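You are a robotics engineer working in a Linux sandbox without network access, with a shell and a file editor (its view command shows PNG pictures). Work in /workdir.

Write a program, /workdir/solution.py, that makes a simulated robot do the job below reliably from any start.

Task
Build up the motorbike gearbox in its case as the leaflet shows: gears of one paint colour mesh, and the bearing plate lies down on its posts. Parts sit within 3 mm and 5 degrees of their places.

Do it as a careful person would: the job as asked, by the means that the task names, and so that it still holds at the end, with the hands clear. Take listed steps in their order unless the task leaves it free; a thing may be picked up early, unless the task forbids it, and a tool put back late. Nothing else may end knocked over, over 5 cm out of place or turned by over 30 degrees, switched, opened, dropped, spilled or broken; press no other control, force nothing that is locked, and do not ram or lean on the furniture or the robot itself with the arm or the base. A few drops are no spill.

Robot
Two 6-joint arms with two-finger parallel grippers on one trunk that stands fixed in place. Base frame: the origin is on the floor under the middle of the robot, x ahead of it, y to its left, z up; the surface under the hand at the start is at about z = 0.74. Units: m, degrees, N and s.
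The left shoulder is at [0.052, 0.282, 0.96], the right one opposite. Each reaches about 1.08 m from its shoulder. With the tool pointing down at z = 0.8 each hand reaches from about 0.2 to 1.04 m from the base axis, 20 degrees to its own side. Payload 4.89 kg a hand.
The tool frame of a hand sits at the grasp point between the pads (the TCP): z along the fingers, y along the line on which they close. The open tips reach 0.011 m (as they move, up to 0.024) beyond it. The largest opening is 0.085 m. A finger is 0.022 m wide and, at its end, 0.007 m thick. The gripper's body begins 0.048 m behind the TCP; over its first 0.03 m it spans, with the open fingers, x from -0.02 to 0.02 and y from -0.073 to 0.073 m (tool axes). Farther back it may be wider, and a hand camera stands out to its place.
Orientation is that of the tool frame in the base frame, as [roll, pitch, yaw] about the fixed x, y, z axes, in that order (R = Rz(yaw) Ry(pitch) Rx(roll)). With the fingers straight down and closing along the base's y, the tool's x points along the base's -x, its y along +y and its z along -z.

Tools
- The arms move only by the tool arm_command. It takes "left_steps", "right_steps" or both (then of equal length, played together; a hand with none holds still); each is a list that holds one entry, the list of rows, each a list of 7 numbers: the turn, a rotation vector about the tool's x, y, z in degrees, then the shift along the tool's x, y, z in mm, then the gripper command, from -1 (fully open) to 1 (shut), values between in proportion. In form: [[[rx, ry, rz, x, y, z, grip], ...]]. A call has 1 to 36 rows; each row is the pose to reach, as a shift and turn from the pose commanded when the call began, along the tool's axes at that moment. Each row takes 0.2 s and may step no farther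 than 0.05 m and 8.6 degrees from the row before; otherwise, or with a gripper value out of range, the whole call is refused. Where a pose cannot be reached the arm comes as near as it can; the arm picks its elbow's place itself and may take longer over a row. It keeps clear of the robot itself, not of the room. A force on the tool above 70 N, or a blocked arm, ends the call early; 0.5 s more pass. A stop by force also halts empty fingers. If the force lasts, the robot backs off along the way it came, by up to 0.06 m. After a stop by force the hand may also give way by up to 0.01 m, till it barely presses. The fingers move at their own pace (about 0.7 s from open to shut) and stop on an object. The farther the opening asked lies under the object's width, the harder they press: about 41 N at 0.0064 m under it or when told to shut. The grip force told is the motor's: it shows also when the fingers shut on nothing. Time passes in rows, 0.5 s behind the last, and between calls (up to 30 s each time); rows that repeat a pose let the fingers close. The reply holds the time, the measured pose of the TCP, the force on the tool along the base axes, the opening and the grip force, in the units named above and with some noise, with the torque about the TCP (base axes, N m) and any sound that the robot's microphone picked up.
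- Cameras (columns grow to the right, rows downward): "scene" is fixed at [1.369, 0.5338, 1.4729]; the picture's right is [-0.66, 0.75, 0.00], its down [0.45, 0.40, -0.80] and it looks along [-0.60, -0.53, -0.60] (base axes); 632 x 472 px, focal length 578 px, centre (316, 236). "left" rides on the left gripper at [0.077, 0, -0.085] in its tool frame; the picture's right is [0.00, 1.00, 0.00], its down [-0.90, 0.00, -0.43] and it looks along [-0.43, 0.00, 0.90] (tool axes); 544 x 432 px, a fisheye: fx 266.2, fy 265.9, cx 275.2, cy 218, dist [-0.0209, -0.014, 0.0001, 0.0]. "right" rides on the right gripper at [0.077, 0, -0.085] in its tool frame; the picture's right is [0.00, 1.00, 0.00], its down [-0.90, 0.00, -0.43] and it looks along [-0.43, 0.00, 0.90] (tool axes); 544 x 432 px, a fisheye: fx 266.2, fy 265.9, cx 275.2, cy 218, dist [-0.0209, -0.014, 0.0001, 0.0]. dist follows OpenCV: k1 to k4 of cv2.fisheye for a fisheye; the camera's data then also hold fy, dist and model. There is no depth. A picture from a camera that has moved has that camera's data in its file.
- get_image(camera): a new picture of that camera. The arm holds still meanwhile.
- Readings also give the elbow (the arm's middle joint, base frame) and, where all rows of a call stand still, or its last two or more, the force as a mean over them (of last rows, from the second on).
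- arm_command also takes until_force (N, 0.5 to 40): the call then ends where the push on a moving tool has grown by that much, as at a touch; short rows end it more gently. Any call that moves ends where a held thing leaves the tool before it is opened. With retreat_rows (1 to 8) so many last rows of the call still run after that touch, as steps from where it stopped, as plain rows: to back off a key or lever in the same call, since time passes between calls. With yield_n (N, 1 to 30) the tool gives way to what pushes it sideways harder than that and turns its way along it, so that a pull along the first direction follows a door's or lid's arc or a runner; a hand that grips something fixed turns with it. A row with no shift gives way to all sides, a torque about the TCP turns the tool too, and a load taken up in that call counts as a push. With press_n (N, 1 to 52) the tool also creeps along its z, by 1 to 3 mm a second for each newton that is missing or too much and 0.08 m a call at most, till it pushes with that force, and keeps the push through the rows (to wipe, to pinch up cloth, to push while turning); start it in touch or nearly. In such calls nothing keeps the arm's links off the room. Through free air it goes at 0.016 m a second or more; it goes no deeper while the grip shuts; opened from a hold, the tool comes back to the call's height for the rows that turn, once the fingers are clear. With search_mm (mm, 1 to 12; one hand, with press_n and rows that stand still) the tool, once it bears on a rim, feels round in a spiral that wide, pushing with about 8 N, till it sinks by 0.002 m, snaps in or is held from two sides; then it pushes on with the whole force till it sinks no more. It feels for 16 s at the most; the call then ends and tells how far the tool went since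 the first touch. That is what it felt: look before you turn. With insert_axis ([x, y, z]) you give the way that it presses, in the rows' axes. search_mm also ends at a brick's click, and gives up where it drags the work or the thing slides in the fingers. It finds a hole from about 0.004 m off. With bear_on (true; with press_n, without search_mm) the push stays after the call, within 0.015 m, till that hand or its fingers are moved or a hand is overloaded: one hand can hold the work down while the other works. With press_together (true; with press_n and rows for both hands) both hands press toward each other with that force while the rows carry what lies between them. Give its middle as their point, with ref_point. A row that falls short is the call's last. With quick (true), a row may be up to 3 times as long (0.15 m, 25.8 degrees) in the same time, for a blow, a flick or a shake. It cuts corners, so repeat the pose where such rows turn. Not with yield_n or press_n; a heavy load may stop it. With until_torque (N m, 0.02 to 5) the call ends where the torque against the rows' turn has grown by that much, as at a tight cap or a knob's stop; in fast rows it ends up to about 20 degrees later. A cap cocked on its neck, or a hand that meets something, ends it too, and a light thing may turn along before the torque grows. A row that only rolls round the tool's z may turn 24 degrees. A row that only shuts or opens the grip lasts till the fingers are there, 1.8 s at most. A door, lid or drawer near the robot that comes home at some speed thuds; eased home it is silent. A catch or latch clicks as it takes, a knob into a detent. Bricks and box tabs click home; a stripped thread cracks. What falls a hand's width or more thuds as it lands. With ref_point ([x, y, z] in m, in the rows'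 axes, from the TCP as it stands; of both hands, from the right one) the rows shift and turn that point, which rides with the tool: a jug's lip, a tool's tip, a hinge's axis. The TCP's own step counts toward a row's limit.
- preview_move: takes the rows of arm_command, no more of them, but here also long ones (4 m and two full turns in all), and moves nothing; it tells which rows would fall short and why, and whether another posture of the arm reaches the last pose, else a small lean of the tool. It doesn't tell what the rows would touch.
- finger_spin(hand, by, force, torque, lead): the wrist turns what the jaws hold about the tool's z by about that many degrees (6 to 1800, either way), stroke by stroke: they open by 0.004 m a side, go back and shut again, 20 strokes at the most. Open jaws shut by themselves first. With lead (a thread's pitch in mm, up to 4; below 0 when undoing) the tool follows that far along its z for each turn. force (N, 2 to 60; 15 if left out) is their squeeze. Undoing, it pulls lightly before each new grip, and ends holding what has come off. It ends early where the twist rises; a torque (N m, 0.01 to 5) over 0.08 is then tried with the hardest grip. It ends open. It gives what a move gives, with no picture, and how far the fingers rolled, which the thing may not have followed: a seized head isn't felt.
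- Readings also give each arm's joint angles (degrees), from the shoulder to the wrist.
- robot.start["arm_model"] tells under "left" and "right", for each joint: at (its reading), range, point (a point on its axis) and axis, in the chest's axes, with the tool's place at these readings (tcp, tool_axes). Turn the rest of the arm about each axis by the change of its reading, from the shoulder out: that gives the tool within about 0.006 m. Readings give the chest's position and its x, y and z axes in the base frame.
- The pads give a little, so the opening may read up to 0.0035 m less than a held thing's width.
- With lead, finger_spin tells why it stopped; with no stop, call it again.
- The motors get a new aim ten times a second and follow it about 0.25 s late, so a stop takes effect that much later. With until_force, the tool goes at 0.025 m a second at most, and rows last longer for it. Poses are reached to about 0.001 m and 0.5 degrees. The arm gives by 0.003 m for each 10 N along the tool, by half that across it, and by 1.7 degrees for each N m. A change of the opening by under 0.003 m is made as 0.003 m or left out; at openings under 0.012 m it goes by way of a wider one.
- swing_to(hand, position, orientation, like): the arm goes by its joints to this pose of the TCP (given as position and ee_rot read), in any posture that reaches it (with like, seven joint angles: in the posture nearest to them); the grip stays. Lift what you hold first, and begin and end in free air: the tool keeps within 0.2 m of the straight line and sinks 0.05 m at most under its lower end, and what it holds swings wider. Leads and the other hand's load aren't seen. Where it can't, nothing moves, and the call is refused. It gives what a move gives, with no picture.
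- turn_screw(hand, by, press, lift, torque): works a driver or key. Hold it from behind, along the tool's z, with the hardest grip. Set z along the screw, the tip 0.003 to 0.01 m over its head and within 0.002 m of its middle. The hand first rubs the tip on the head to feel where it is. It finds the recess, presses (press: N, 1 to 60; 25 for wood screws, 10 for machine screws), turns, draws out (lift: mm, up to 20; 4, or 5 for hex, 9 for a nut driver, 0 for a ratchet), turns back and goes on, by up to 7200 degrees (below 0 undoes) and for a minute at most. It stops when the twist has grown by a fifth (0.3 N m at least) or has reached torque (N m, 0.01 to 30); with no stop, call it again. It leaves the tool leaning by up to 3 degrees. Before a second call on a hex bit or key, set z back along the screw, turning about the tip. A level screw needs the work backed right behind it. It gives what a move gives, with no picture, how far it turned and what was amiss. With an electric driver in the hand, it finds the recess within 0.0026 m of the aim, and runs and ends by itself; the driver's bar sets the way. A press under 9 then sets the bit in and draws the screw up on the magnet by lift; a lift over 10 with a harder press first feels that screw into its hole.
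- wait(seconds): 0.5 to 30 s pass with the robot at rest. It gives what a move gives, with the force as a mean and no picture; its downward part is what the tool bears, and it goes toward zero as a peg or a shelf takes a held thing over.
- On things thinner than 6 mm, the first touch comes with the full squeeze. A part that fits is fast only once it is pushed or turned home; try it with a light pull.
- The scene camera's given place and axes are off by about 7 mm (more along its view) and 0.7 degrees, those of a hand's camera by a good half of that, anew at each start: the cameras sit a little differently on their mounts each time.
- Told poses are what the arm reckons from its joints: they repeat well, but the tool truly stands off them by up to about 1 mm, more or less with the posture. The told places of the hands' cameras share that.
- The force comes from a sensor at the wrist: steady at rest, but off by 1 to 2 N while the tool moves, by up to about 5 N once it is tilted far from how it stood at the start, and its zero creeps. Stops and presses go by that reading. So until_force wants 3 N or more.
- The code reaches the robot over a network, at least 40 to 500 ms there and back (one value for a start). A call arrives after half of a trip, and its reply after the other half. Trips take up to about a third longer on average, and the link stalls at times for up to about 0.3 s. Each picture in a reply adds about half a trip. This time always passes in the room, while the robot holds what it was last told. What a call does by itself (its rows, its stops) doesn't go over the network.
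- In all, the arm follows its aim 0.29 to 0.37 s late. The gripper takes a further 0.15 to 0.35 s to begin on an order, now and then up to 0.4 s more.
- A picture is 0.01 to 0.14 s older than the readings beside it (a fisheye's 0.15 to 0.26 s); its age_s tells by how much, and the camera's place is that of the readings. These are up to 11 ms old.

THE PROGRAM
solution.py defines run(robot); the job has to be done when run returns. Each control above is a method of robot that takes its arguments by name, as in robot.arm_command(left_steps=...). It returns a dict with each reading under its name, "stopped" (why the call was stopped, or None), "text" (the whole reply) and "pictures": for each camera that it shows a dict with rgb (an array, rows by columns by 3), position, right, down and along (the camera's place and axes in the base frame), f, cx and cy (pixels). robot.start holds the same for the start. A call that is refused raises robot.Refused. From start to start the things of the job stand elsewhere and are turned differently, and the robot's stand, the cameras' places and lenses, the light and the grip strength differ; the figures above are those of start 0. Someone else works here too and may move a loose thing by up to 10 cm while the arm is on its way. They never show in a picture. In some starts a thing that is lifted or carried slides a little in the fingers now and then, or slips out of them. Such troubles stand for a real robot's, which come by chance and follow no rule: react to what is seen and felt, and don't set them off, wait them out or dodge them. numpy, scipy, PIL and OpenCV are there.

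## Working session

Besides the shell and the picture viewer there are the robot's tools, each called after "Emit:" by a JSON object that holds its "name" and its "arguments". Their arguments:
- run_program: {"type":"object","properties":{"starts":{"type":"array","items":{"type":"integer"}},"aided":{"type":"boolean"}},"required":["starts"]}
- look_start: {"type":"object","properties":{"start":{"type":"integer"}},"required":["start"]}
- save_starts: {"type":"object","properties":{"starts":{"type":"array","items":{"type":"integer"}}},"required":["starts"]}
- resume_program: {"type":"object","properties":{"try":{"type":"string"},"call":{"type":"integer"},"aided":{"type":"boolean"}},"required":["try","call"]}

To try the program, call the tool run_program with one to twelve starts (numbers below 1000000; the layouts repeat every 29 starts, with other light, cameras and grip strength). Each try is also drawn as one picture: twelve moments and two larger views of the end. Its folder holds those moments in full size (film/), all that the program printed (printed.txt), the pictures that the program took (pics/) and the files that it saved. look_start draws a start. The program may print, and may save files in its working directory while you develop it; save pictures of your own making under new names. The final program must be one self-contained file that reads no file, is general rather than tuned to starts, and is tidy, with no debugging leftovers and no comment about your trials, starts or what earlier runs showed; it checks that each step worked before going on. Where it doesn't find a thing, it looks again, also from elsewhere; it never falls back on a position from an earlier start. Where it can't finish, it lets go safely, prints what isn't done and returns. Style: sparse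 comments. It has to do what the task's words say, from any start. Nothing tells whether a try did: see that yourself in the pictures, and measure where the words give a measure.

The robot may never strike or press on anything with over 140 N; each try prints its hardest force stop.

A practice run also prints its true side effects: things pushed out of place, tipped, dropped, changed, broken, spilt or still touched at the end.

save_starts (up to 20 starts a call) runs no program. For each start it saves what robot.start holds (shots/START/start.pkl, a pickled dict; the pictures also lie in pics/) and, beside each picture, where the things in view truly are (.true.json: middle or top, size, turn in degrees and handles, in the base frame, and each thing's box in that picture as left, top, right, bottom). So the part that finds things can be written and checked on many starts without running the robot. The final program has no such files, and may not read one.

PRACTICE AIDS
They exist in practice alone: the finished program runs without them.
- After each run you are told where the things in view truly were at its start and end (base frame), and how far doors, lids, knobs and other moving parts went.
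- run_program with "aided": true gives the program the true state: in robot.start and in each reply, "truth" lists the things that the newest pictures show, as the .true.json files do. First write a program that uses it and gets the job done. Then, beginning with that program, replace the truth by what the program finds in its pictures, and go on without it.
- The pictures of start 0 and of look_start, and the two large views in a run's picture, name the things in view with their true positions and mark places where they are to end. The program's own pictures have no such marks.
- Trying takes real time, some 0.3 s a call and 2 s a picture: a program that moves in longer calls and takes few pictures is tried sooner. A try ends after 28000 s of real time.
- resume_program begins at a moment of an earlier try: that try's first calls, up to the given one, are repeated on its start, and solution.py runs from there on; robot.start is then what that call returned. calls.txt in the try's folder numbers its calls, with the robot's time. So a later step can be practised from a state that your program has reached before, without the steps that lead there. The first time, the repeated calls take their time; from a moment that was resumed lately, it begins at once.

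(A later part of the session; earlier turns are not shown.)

```bash
cd /workdir; ls; wc -l src/*; cat mk.sh
```

```text
__pycache__
ba1.py
cam.py
col.py
data.py
dev.py
drops.py
ed.py
exp_base.py
far.py
far2.py
far3.py
far4.py
feas.py
fk.py
hand.py
kin.py
lay.pkl
lay.py
m0.pkl
mk.sh
mont.py
pics
q.py
runs
shots
side.py
solution.py
src
start0
sv.pkl
t1.py
t10.py
t11.py
t11.sh
t2.py
t3.py
t4.py
t5.py
t6.py
t7.py
t8.py
t9.py
truth.py
v
  186 src/p1_view.py
  217 src/p2_arm.py
  224 src/p3_chart.py
  350 src/p4_parts.py
  134 src/p5_room.py
   80 src/p5b_fall.py
  420 src/p6_job.py
   13 src/x_arm.py
    8 src/x_cal.py
   53 src/x_dbg.py
   38 src/x_drop.py
    4 src/x_end.py
   15 src/x_survey.py
 1742 total
cd /workdir; cat src/p*.py $1 > solution.py; python3 -m py_compile solution.py; rm -rf __pycache__/solution*
```

```bash
cd /workdir; cat src/p1_view.py src/p2_arm.py
```

```text
"""Builds up the motorbike gearbox in its case, in the order of the leaflet."""
import heapq
import itertools

import cv2
import numpy as np
from scipy import ndimage
from scipy.optimize import least_squares, minimize
from scipy.spatial.transform import Rotation

MM = 1e-3
UP = np.array([0.0, 0.0, 1.0])
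HANDS = ('left', 'right')
TABLE = 0.74
OPEN, SPREAD, TIPS, PALM = 0.085, 0.012, 0.0243, 0.0455
CAMERA = np.array([0.077, 0.0, -0.085])
TRIES = ((0, 0), (2, 0), (-2, 0), (0, 1.5), (0, -1.5), (4, 0), (-4, 0), (6, 0), (-6, 0))

HOLE_ROW = np.array([-84.0, -52.0, -6.0, 35.0, 84.0]) * MM
HOLE_TOP = np.array([96.0, 31.5, 31.5, 31.5, 96.0]) * MM
HOLE_RADIUS = np.array([5.0, 6.0, 6.0, 6.0, 5.0]) * MM
BORE, RUN_UP = 7 * MM, 8 * MM
DRUM, PLATE = 14, 15
SURVEY = ((0.38, 0.22, 0, 0), (0.62, 0.08, 0, 0), (0.84, 0.14, 0, 10), (0.8, 0.36, -150, 0), (0.55, 0.45, -90, 0))
SHAFT_TOP, OVER = TABLE + 0.11, TABLE + 0.152
LEAFLET_HALF, LEAFLET_TOP, LEAFLET_HEEL = 0.21, np.array([-0.15, 0.0, 0.264]), np.array([-0.195, 0.0, 0.0])


def unit(v):
    return v / np.linalg.norm(v, axis=-1, keepdims=True)


def heading(angle):
    """Level unit vectors at these angles (degrees)."""
    a = np.radians(angle)
    return np.stack([np.cos(a), np.sin(a), np.zeros_like(a)], -1)


def bearing(v):
    return np.degrees(np.arctan2(v[..., 1], v[..., 0]))


def wrap(angle, period=360.0):
    return (angle + period / 2) % period - period / 2


def at_height(p, z):
    return np.array([p[0], p[1], z])


def apart(p, q):
    """Level distance."""
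    d = np.asarray(p)[..., :2] - np.asarray(q)[..., :2]
    return np.hypot(d[..., 0], d[..., 1])


def ramp(x, low, high):
    return np.clip((x - low) / (high - low), 0, 1)


def around(n):
    return heading(np.arange(n) * 360.0 / n)


class View:
    """A picture with its camera, and its colours measured against those of the bench."""

    def __init__(self, picture, tint=None):
        self.picture = picture
        self.fisheye = picture.get('model') == 'fisheye'
        self.focal = np.array([picture['f'], picture.get('fy', picture['f'])])
        self.middle = np.array([picture['cx'], picture['cy']])
        u, _, v = np.linalg.svd(np.array([picture[k] for k in ('right', 'down', 'along')]).T)
        self.told_axes, self.told_place = u @ v, np.array(picture['position'], float)
        self.remount(np.zeros(6))

        rgb = np.asarray(picture['rgb'], np.float32)
        clear = self.free_of_fingers(rgb.shape[:2])
        log = np.log(cv2.GaussianBlur(rgb, (0, 0), 0.7) + 4)
        red, blue, light = log[..., 0] - log[..., 1], log[..., 2] - log[..., 1], log.mean(2)
        lit = (clear > 0) & (light > np.percentile(light, 90) - 0.8)
        self.tint, level = self.bench_colour(red[lit], blue[lit], light[lit], tint)
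        red, blue, light = red - self.tint[0] + 0.14, blue - self.tint[1] - 0.26, light - level
        bench = ramp(np.hypot((red - 0.135) / 0.075, (blue + 0.255) / 0.135), 1.35, 0.85) * ramp(light, -1.25, -0.9)
        plain = ramp(np.hypot(red / 0.09, (blue + 0.01) / 0.13), 1.4, 0.8)
        steel = np.maximum(ramp(blue - red, -0.28, -0.13), ramp(light, -0.65, -1.1)) * ramp(blue - red, 0.7, 0.3)
        shares = dict(zip('rgb', cv2.split(rgb / 255)), clear=clear, bench=bench, plain=plain,
                      paper=plain * ramp(light, -0.9, -0.4),
                      steel=steel * np.maximum(ramp(red, -0.1, -0.04), ramp(red + blue, -0.16, -0.06)),
                      green=ramp(red, -0.06, -0.16) * ramp(blue, 0.12, 0.02),
                      yellow=ramp(blue, -0.42, -0.62) * ramp(abs(red - 0.2), 0.25, 0.15),
                      red=ramp(red, 0.3, 0.7) * ramp(blue, -0.4, -0.2),
                      blue=ramp(blue - red, 0.3, 0.7))
        self.layers = {'light': light, 'grey': rgb.mean(2)}
        self.layers.update((name, np.uint8(255 * share + 0.5)) for name, share in shares.items())

    @staticmethod
    def bench_colour(red, blue, light, tint):
        """The bench is the warmest of the colours that fill much of the picture."""
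        if tint is None:
            count, rs, bs = np.histogram2d(red, blue, (60, 60), ((-0.2, 0.4), (-0.8, 0.4)))
            count = ndimage.gaussian_filter(count, 1.5)
            peaks = np.argwhere((count == ndimage.maximum_filter(count, 7)) & (count > 0.15 * count.max()))
            tint = max(((rs[i], bs[j]) for i, j in peaks), key=lambda t: t[0] - t[1])
        level = np.median(light)
        for _ in range(2):
            near = (abs(red - tint[0]) < 0.06) & (abs(blue - tint[1]) < 0.11)
            if near.sum() > 2000:
                tint, level = (np.median(red[near]), np.median(blue[near])), np.median(light[near])
        return (float(tint[0]), float(tint[1])), float(level)

    def free_of_fingers(self, shape):
        mask = np.ones(shape, np.float32)
        if self.fisheye:
            mask[:] = 0
            cv2.circle(mask, (shape[1] // 2, shape[0] // 2), 262, 1.0, -1)
            half = np.array([(0, 432), (-272, 432), (-272, 330), (-205, 305), (-155, 298), (-118, 244),
                             (-74, 244), (-68, 290), (-76, 345), (-60, 356), (0, 356)])
            for side in (1, -1):
                cv2.fillPoly(mask, [np.int32(half * (side, 1) + (shape[1] // 2, 0))], 0.0)
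        return mask

    def remount(self, mount):
        """mount: the camera's shift (mm) and turn (degrees) from where it is told to be."""
        self.place = self.told_place + self.told_axes @ mount[:3] * MM
        self.axes = self.told_axes @ Rotation.from_rotvec(mount[3:], degrees=True).as_matrix()
        return self

    def bend(self, angle):
        k, a = self.picture['dist'], angle * angle
        return 1 + a * (k[0] + a * (k[1] + a * (k[2] + a * k[3])))

    def pixel(self, points):
        q = (np.asarray(points) - self.place) @ self.axes
        if self.fisheye:
            r = np.hypot(q[..., 0], q[..., 1]) + 1e-12
            angle = np.minimum(np.arctan2(r, q[..., 2]), 1.5)
            scale = angle * self.bend(angle) / r
        else:
            scale = 1 / np.maximum(q[..., 2], 1e-3)
        return q[..., :2] * scale[..., None] * self.focal + self.middle

    def ray(self, pixels):
        q = (np.asarray(pixels, float) - self.middle) / self.focal
        r = np.hypot(q[..., 0], q[..., 1]) + 1e-12
        angle = np.arctan(r)
        if self.fisheye:
            for _ in range(8):
                angle = r / self.bend(angle)
        d = np.concatenate([q * (np.sin(angle) / r)[..., None], np.cos(angle)[..., None]], -1)
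        return d @ self.axes.T

    def onto(self, pixels, z):
        d = self.ray(pixels)
        return self.place + d * ((z - self.place[2]) / d[..., 2])[..., None]

    def read(self, points, *layers):
        """The named layers where these points show; zero outside the picture."""
        uv = self.pixel(points).astype(np.float32)
        shape, count = uv.shape[:-1], uv.size // 2
        uv = np.resize(uv, (count // 1000 + 1, 1000, 2))
        values = [cv2.remap(np.asarray(layer, np.float32), uv, None, cv2.INTER_LINEAR).ravel()[:count].reshape(shape)
                  / (255 if layer.dtype == np.uint8 else 1) for layer in map(self.layers.get, layers)]
        return values[0] if len(values) == 1 else values

    def colour(self, points):
        return 255 * np.stack(self.read(points, 'r', 'g', 'b'), -1)

    def brassy(self, points):
        """Whether a yellow is that of brass (1) or that of paint (0)."""
        log = np.log(self.colour(points).mean(0) + 4)
        red, blue = log[::2] - log[1] - self.tint
        return ramp(red / max(-blue, 0.1), 0.06, 0.1)

    def grain(self, point):
        """The width of a pixel at a point."""
        return np.linalg.norm(point - self.place) / self.focal[0]

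    def mask_leaflets(self, stands):
        ends = LEAFLET_HALF * heading([90, 90, -90, -90, 90])
        for stand in stands:
            for depth in (LEAFLET_TOP, LEAFLET_HEEL):
                corners = turned(ends + np.outer([0, 1, 1, 0, 0], depth), stand[2]) + at_height(stand, TABLE)
                rim = np.linspace(corners[:-1], corners[1:], 30, axis=1).reshape(-1, 3)
                cv2.fillPoly(self.layers['clear'], [np.int32(self.pixel(rim))], 0)
        return self


class Trouble(Exception):
    pass


class Slipped(Trouble):
    pass


class Missing(Trouble):
    pass


def make_pose(point, yaw, lean=0.0):
    """The fingers point down, then tip toward the yaw by the lean; they always close on a level line."""
    point, yaw, lean = np.asarray(point, float), np.asarray(yaw, float), np.asarray(lean, float)
    return np.stack(np.broadcast_arrays(point[..., 0], point[..., 1], point[..., 2], yaw, lean), -1)


def tool_axes(pose):
    lean = np.radians(pose[..., 4:5])
    y = heading(pose[..., 3] + 90)
    z = heading(pose[..., 3]) * np.sin(lean) - UP * np.cos(lean)
    return np.stack([np.cross(y, z), y, z], -1)


def shifted(pose, shift):
    moved = np.array(pose, float)
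    moved[..., :3] += shift
    return moved


def backed(pose, distance):
    return shifted(pose, -np.asarray(distance)[..., None] * tool_axes(pose)[..., 2])


def between(start, goal, step, turn):
    change = goal - start
    count = int(max(np.linalg.norm(change[:3]) / step, np.hypot(*change[3:]) / turn)) + 1
    return start + change * np.arange(1, count + 1)[:, None] / count


def tip_reach(gap):
    """How far the finger tips reach beyond the TCP at this opening."""
    return np.sqrt(0.0572 ** 2 - ((gap - 0.012) / 2) ** 2) - 0.033


def hand_balls(gap):
    """The gripper as balls (x, y, z, radius) in the tool frame; the first 24 are the pads."""
    half, tip = gap / 2 / MM, tip_reach(gap) / MM
    pairs = [(x, half + 6, tip - z, 6) for x in (-6, 0, 6) for z in (5, 14, 23, 32)]
    pairs += [(x, half + y, tip - z, 11) for x in (-8, 8) for y, z in ((13, 44), (21, 58), (20, 74))]
    pairs += [(x, 47 + half * 0.28, z, 15) for x in (-6, 6) for z in (-62, -82)]
    pairs += [(0, 16, -68, 21), (0, 22, -96, 26), (54, 8, -112, 16), (83, 9, -100, 22), (-42, 9, -102, 20)]
    return np.array([(x, side * y, z, r) for x, y, z, r in pairs for side in (1, -1)]) * MM


def pinch(point, yaw, lean, gap, aside):
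    """Poses that bring the edge of the finger tips to a point, so far aside from that edge's middle."""
    poses = make_pose(point, yaw, lean)
    return shifted(backed(poses, tip_reach(gap)), -tool_axes(poses)[..., 0] * np.asarray(aside)[..., None])


class Hold:
    """How a part sits in the fingers."""

    def __init__(self, part, pose, gap):
        axes, balls = tool_axes(pose), part.balls()
        if not part.long and part.axis @ axes[:, 2] > 0:
            part.axis = -part.axis
        self.part, self.pose, self.gap, self.angle = part, pose, gap, bearing(part.axis)
        self.centre = (part.centre - pose[:3]) @ axes * (1, 0, 1)
        self.axis = unit(part.axis @ axes * (1, 0, 1))
        self.balls = np.c_[(balls[:, :3] - pose[:3]) @ axes, balls[:, 3]]
        self.upright_lean = pose[4] + 90 * np.sign(part.axis @ heading(pose[3])) * part.lying

    def poses(self, centre, yaw, lean):
        """Poses that bring the part's centre to a point."""
        poses = make_pose(centre, yaw, lean)
        return shifted(poses, -tool_axes(poses) @ self.centre)

    def placed(self, pose):
        """The part's centre and axis in a pose."""
        return pose[:3] + tool_axes(pose) @ self.centre, np.round(tool_axes(pose) @ self.axis, 9)


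class Hand:
    """One arm: its readings, its shape in a given pose, and its plain moves."""

    def __init__(self, robot, name, readings):
        self.robot, self.name, self.readings = robot, name, readings
        self.side = 1 if name == 'left' else -1
        self.base = np.add(readings['chest position'], robot.start['arm_model'][name]['point'][0])
        self.rest = make_pose((0.42, 0.56 * self.side, TABLE + 0.4), 0)
        self.grip, self.hold = -1.0, None
        self.mount, self.tint, self.case = np.zeros(6), None, None

    def reading(self, key):
        return np.array(self.readings[f'{self.name}_{key}'], float)

    @property
    def position(self):
        return self.reading('position')

    @property
    def axes(self):
        return Rotation.from_euler('xyz', self.reading('ee_rot'), degrees=True).as_matrix()

    @property
    def gap(self):
        return float(self.reading('finger_gap'))

    @property
    def pose(self):
        _, y, z = self.axes.T
        yaw = bearing(y) - 90
        return self.unwound(make_pose(self.position, yaw, np.degrees(np.arctan2(z @ heading(yaw), -z[2]))))

    def swing(self, wrist):
        """The bearing of the plane in which the arm folds."""
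        offset = np.arcsin(0.134 / np.maximum(apart(wrist, self.base), 0.135))
        return bearing(wrist - self.base) + self.side * np.degrees(offset)

    def unwound(self, pose):
        """The same pose, its yaw counted the way that the wrist can turn."""
        pose, swing = np.array(pose, float), self.swing(backed(pose, 0.242)[..., :3])
        pose[..., 3] = swing + wrap(pose[..., 3] - swing)
        return pose

    def shape(self, poses, slack):
        """Whether the poses can be reached, and the arm in them as balls (centres, radii)."""
        x, _, z = np.moveaxis(tool_axes(poses), -1, 0)
        wrist = poses[:, :3] - 0.242 * z
        swing = self.swing(wrist)
        out, across = heading(swing), heading(swing + 90)
        inward, link = -self.side * across, unit(np.cross(z, across))
        knuckle = wrist - 0.1 * link - 0.134 * inward
        ahead, above = ((knuckle - self.base) * out).sum(1), knuckle[:, 2] - self.base[2]
        span = np.hypot(ahead, above)
        rise = np.arctan2(above, ahead) + np.arccos(np.minimum((0.425 ** 2 + span ** 2 - 0.392 ** 2) / (0.85 * span), 1))
        elbow = self.base + 0.425 * (out * np.cos(rise)[:, None] + UP * np.sin(rise)[:, None])
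        roll = np.degrees(np.arctan2((np.cross(link, x) * z).sum(1), -(x * link).sum(1)))
        roll = wrap(roll - poses[:, 3] + swing) + poses[:, 3] - swing
        tilt = np.degrees(np.arctan2((z * out).sum(1), -z[:, 2]))
        reached = ((span < 0.812 + 0.003 * slack) & (span > 0.22) & (abs(roll) < 166 + 3 * slack)
                   & (abs((z * across).sum(1)) < 0.93) & (tilt > -55) & (wrist[:, 0] > 0.26)
                   & (np.minimum(wrist[:, 1] * self.side, poses[:, 1] * self.side) > -0.34))
        balls = [(self.base + (elbow - self.base) * t + 0.138 * inward, 0.075) for t in np.linspace(0.45, 1, 10)]
        balls += [(elbow + t * inward, 0.08) for t in (0.02, 0.06, 0.1, 0.14)]
        balls += [(elbow + (knuckle - elbow) * t + 0.007 * inward, 0.07) for t in np.linspace(0.1, 1, 12)]
        balls += [(knuckle + t * inward, 0.053) for t in (0.06, 0.1, 0.134)] + [(wrist - 0.05 * link, 0.053)]
        balls += [(wrist + t * z, radius) for t, radius in ((-0.015, 0.053), (0.02, 0.053), (0.06, 0.045), (0.1, 0.041))]
        return reached, np.stack([p for p, _ in balls], 1), np.array([r for _, r in balls])

    def send(self, rows, **options):
        reply = self.robot.arm_command(**{f'{self.name}_steps': [rows]}, **options)
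        self.readings.update(reply)
        if self.hold and abs(self.gap - self.hold.gap) > 3 * MM:
            part, self.hold = self.hold.part, None
            part.last_seen = self.position
            raise Slipped(f'the {part.name} slipped out of the fingers')
        return reply['stopped']

    def follow(self, poses, **options):
        """Runs through poses that lie a row apart; tells why it was stopped, if it was."""
        for first in range(0, len(poses), 22):
            part, axes = np.array(poses[first:first + 22]), self.axes
            turns = Rotation.from_matrix(axes.T @ tool_axes(part)).as_rotvec(degrees=True)
            shifts = (part[:, :3] - self.position) @ axes / MM
            stopped = self.send(np.c_[turns, shifts, np.full(len(part), self.grip)].tolist(), **options)
            if stopped:
                return stopped
        return None

    def move(self, *goals, step=0.04):
        """Straight lines through free air, with a halt at each goal."""
        poses, start = [], self.pose
        for goal in goals:
            poses += [*between(start, goal, step, 7.0), goal, goal]
            start = goal
        stopped = self.follow(poses[:-1])
        if stopped or np.linalg.norm(self.position - start[:3]) > 0.008:
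            raise Trouble(f'the {self.name} arm fell short of its aim ({stopped or "out of reach"})')

    def settle(self, goal, tolerance=0.4 * MM):
        for _ in range(3):
            pose = self.pose
            if apart(pose, goal) > tolerance or abs(pose[3:] - goal[3:]).max() > tolerance / MM:
                self.move(pose + 0.7 * (goal - pose))

    def probe(self, *goals, force=5.0):
        """Creeps through the goals; tells whether it met something."""
        legs = [between(start, goal, 5 * MM, 3.0) for start, goal in zip((self.pose, *goals), goals)]
        return bool(self.follow(np.vstack(legs), until_force=force))

    def press(self, force, rows, **options):
        """Pushes along the fingers, eases off, and tells the pose that it came to."""
        self.send([[0.0] * 6 + [self.grip]] * rows, press_n=force, **options)
        pose = self.pose
        for _ in range(5):
            push = self.reading('contact_force') @ self.axes
            if np.linalg.norm(push) > 5:
                self.send([[0.0, 0.0, 0.0, *np.clip(push * (0.2, 0.2, 0.45), -25, 25).tolist(), self.grip]] * 2)
        return pose

    def release(self, width):
        self.hold = None
        self.set_gap(width + 10 * MM)

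    def set_gap(self, gap):
        self.grip = float(np.clip(1 - gap / 0.0425, -1, 1))
        self.send([[0.0] * 6 + [self.grip]])

    def look(self):
        view = View(self.robot.get_image(camera=self.name)['pictures'][self.name], self.tint)
        return view.remount(self.mount)
```

```bash
cd /workdir; cat src/p3_chart.py
```

```text
class Chart:
    """A grid on the bench, onto which several pictures are laid at chosen heights."""

    def __init__(self, views, low, high, step):
        self.views, self.step, self.known = views, step, {}
        x, y = np.meshgrid(*(np.arange(low[k], high[k], step) for k in (0, 1)), indexing='ij')
        self.points = np.float32(np.stack([x, y, np.full_like(x, TABLE)], -1))

    def stack(self, height, *layers):
        """For 'clear' and each layer, its values by picture and cell."""
        seen = np.array([view.read(self.points + height * UP, 'clear', *layers) for view in self.views])
        seen[:, 1:] *= seen[:, :1]
        return seen.swapaxes(0, 1)

    def mean(self, height, *layers):
        if (height, layers) not in self.known:
            points = self.points + height * UP
            sums = np.zeros((len(layers) + 1, *points.shape[:2]))
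            for view in self.views:
                clear, *values = view.read(points, 'clear', *layers)
                weight = clear / ((points - view.place) ** 2).sum(-1) ** 2
                sums += [weight] + [weight * value for value in values]
            self.known[height, layers] = sums[1:] / (sums[0] + 0.3)
        return self.known[height, layers]

    def sweep(self, terms, angles=(0,)):
        """Best score of a turning pattern, and its turn. terms: (map, points of the pattern, weight)."""
        reach = int(max(apart(points, (0, 0)).max() for _, points, _ in terms) / self.step) + 2
        best, turn = np.full(self.points.shape[:2], -9.0), np.zeros(self.points.shape[:2])
        for angle in angles:
            score = 0
            for values, points, weight in terms:
                cells = np.int32(np.round(turned(points, angle)[:, :2] / self.step)) + reach
                kernel = np.zeros((2 * reach + 1,) * 2, np.float32)
                np.add.at(kernel, tuple(cells.T), weight / len(points))
                score = score + cv2.filter2D(np.float32(values), -1, kernel, borderType=cv2.BORDER_CONSTANT)
            turn[score > best] = angle
            best = np.maximum(best, score)
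        return best, turn

    def peaks(self, score, turn, least, spacing):
        """(score, place, turn) of the local bests, the best first."""
        size = int(spacing / self.step) * 2 + 1
        cells = map(tuple, np.argwhere((score > least) & (score == ndimage.maximum_filter(score, size))))
        return sorted(((score[c], np.float64(self.points[c]), turn[c]) for c in cells), key=lambda p: -p[0])


def patch(xs, ys, zs=0.0):
    return np.stack(np.meshgrid(xs, ys, zs), -1).reshape(-1, 3)


def turned(points, angle):
    return points @ np.array([heading(angle), heading(angle + 90), UP])


def climb(score, start, steps):
    """The nearest best of a score, sought in steps of about this size."""
    simplex = np.vstack([np.zeros(len(steps)), np.eye(len(steps))])
    found = minimize(lambda x: -score(start + x * steps), simplex[0], method='Nelder-Mead',
                     options={'initial_simplex': simplex, 'xatol': 0.03, 'fatol': 1e-3})
    return start + found.x * steps, -found.fun


def leaflet_fit(views, stand, inset):
    """How well the edges of a leaflet's stand (x, y, facing) show as paper against the bench."""
    t, edges = np.linspace(0.05, 0.95, 12)[:, None], []
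    for side in heading([90, -90]):
        end = LEAFLET_HALF * side
        edges += [(end + t * LEAFLET_TOP, side), (end + t * LEAFLET_HEEL, side), (end * t, heading(0)),
                  (end * t + LEAFLET_TOP, unit(LEAFLET_TOP)), (end * t + LEAFLET_HEEL, heading(180))]
    inner, outer = (turned(np.vstack([p + way * inset * out for p, out in edges]), stand[2]) + at_height(stand, TABLE)
                    for way in (-1, 1))
    shown = sum(np.prod(v.read(inner, 'paper', 'clear') + v.read(outer, 'bench', 'clear'), 0) for v in views)
    return np.sqrt(shown + 0.1).mean() - np.sqrt(0.1)


def find_leaflets(views, work):
    """The leaflets on their stands, which face the work."""
    chart = Chart(views, (0.1, -1.15), (1.4, 1.15), 0.01)
    across, depth, terms = np.arange(-0.2, 0.201, 0.01), np.arange(-0.18, 0, 0.01), []
    for height in (0.0, 0.08, 0.16, 0.24):
        clear, bench, paper = chart.stack(height, 'bench', 'paper')
        free, x = bench.max(0), height * LEAFLET_TOP[0] / LEAFLET_TOP[2]
        solid = paper.sum(0) / (clear.sum(0) + 0.2) - free
        if height:
            terms += [(solid, patch([x], across), 0.25), (free, patch([x + 0.02], across), 0.1)]
        else:
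            terms += [(solid, patch(depth, [-0.2, 0.2]), 0.5), (solid, patch([-0.185, -0.01], across), 0.5),
                      (free, patch(depth, [-0.225, 0.225]), 0.5), (free, patch([-0.21, 0.015], across), 0.5)]
    stands = []
    for _, place, facing in chart.peaks(*chart.sweep(terms, np.arange(-180, 180, 3)), 1.45, 0.12):
        stand = np.array([*place[:2], facing])
        if (work - place) @ heading(facing) < LEAFLET_HEEL[0] / 2:
            stand += (*turned(LEAFLET_HEEL, facing)[:2], 180)
        if all(apart(stand, other) > 0.38 for other in stands):
            for inset in (0.012, 0.003):
                stand, fit = climb(lambda s: leaflet_fit(views, s, inset), stand, np.array([1, 1, 200]) * inset)
            if fit > 0.3:
                stands.append(stand)
    return stands


def hole_map(view, centre, radius, reach, step=0.5 * MM):
    """How much each place within reach looks like a dark hole in a level face, and the places' offsets."""
    cells, rim = int(reach / step), int((radius + 2 * MM) / step)
    line = np.arange(-cells - rim, cells + rim + 1) * step
    offsets = patch(line, line).reshape(len(line), len(line), 3)
    distance = apart(offsets[cells:-cells, cells:-cells], (0, 0))
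    pattern, mask = np.float32(np.clip((distance - radius) / MM, -1, 1)), np.float32(distance < radius + 2 * MM)
    match = cv2.matchTemplate(view.read(centre + offsets, 'grey'), pattern, cv2.TM_CCOEFF_NORMED, mask=mask)
    offsets = offsets[rim:-rim, rim:-rim]
    return np.clip(np.nan_to_num(match), 0, 1) * view.read(centre + offsets, 'clear'), offsets


def trace_ring(view, centre, radius, face=1, band=1.6 * MM):
    """Follows the round edge of a level face that lies outside (1) or inside (-1) it: centre, radius, scatter."""
    spokes, t = around(48), np.arange(-band, band * 1.01, band / 16)
    basis, weight = np.c_[spokes[:, :2], np.ones(48)], np.ones(48)
    for _ in range(3):
        points = centre + spokes[:, None] * (radius + face * t)[:, None]
        colour, clear = view.colour(points), view.read(points, 'clear').min(1) + 1e-3
        unlike = np.linalg.norm(colour - np.median(colour[:, -5:], (0, 1)), axis=-1)
        fall = -ndimage.gaussian_filter1d(unlike, 3, order=1, mode='nearest')
        fall = np.maximum(fall - 0.5 * fall.max(1, keepdims=True), 0) + 1e-9
        edge = face * (fall * t).sum(1) / fall.sum(1)
        for _ in range(5):
            fit = np.linalg.lstsq(basis * (weight * clear)[:, None], edge * weight * clear, rcond=None)[0]
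            miss = edge - basis @ fit
            weight = 1 / np.hypot(1, miss / (0.15 * MM))
        centre, radius = centre + (fit[0], fit[1], 0), radius + fit[2]
    return centre, radius, np.median(abs(miss)) + (clear.mean() < 0.6)


def find_hole(view, centre, radius, reach):
    match, offsets = hole_map(view, centre, radius, reach)
    best = np.unravel_index(match.argmax(), match.shape)
    if match[best] > 0.7:
        centre, found, scatter = trace_ring(view, centre + offsets[best], radius)
        if scatter < 0.22 * MM and abs(found - radius) < 1.2 * MM:
            return centre
    return None


class Case:
    """The case, by its five holes: post, drum's bearing, input bearing, output bearing, post."""

    def __init__(self, middle, angle):
        self.middle, self.angle = at_height(middle, TABLE), angle
        self.holes = self.place(np.c_[HOLE_ROW, np.zeros(5), HOLE_TOP])

    def place(self, points):
        return self.middle + turned(np.array(points), self.angle)

    def local(self, points):
        return turned(points - self.middle, -self.angle)

    def holds(self, points):
        return (abs(self.local(points)[..., :2] - (0.004, 0)) < (0.104, 0.052)).all(-1)

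    def floors(self, point):
        """The heights over the bench at which something may stand there."""
        beyond = (abs(self.local(point)[:2] - (0.004, 0)) - (0.112, 0.066)).max()
        return [12 * MM] if self.holds(point) else [6 * MM] * int(beyond < 0.004) + [0.0] * int(beyond > -0.002)

    def blocks(self):
        blocks = [block(hole, hole, radius * MM, hole[2]) for hole, radius in zip(self.holes, (10, 17, 17, 17, 10))]
        for half, top in (((0.101, 0.049, 0), 0.026), ((0.11, 0.064, 0), 0.006)):
            corners = self.place(np.sign(heading([45, 135, 225, 315])) * half + (0.004, 0, 0))
            blocks += [block(corners[k - 1], corners[k], 2 * MM, TABLE + top) for k in range(4)]
        return blocks

    def match(self, view, reach):
        """How well the holes show together in a picture, and how far from where they should."""
        maps = [hole_map(view, hole, radius, reach) for hole, radius in zip(self.holes, HOLE_RADIUS)]
        match = sum(cv2.blur(ndimage.maximum_filter(m, 9), (5, 5)) ** 2 for m, _ in maps)
        best = np.unravel_index(match.argmax(), match.shape)
        return match[best], maps[0][1][best]


def find_case(views):
    chart = Chart(views, (0.25, -0.7), (1.2, 0.7), 0.004)
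    green, grey, free = *chart.mean(0.006, 'green'), *chart.mean(0.02, 'plain'), chart.stack(0, 'bench')[1].max(0)
    along, across = np.arange(-0.096, 0.097, 0.004), np.arange(-0.04, 0.041, 0.004)
    terms = [(green, patch(along, [-0.057, -0.053, 0.053, 0.057]), 1.0), (grey, patch(along[1:-1], across), 0.5),
             (free, np.r_[patch(along, [-0.068, 0.068]), patch([-0.108, 0.108], across)], 0.5),
             (free, np.r_[patch(along, [-0.052, 0.052]), patch([-0.092, 0.092], across)], -0.5)]
    found = []
    for _, place, angle in chart.peaks(*chart.sweep(terms, np.arange(0, 180, 2)), 0.8, 0.1)[:2]:
        for case in (Case(place, angle), Case(place, angle + 180)):
            matches, shifts = zip(*sorted((case.match(view, 0.028) for view in views), key=lambda m: -m[0])[:3])
            found.append((np.mean(matches), Case(place + np.median(shifts, 0), case.angle)))
    match, case = max(found, key=lambda f: f[0], default=(0, None))
    return case if match > 2.6 else None


def calibrate(views, case, mount):
    """Finds one camera's mount together with the case, from the holes as that camera shows them."""
    state, count = np.r_[mount, case.middle[:2] / MM, case.angle, 0], 0
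    leeway = np.array([4, 4, 4, 0.5, 0.5, 0.5, 1e4, 1e4, 1e4, 0.5])

    def holes(state):
        for view in views:
            view.remount(state[:6])
        return Case(state[6:8] * MM, state[8]).holes + state[9] * MM * UP

    def misses(state):
        where = holes(state)
        off = [(view.pixel(where[k]) - pixel) / 0.3 for view, k, pixel in seen]
        return np.concatenate(off + [state / leeway])

    for reach in (0.025, 0.004):
        where, seen = holes(state), []
        for view in views:
            match, shift = Case(state[6:8] * MM, state[8]).match(view, reach)
            for k in range(5 if match > 1.8 else 0):
                centre = find_hole(view, where[k] + shift, HOLE_RADIUS[k], 0.003)
                if centre is not None and unit(view.place - centre)[2] > 0.7:
                    seen.append((view, k, view.pixel(centre)))
        fit = least_squares(misses, state, loss='soft_l1')
        state, count = fit.x, int((abs(fit.fun[:-10]) < 3).sum()) // 2
    holes(state)
    return state[:6], Case(state[6:8] * MM, state[8]), count
```

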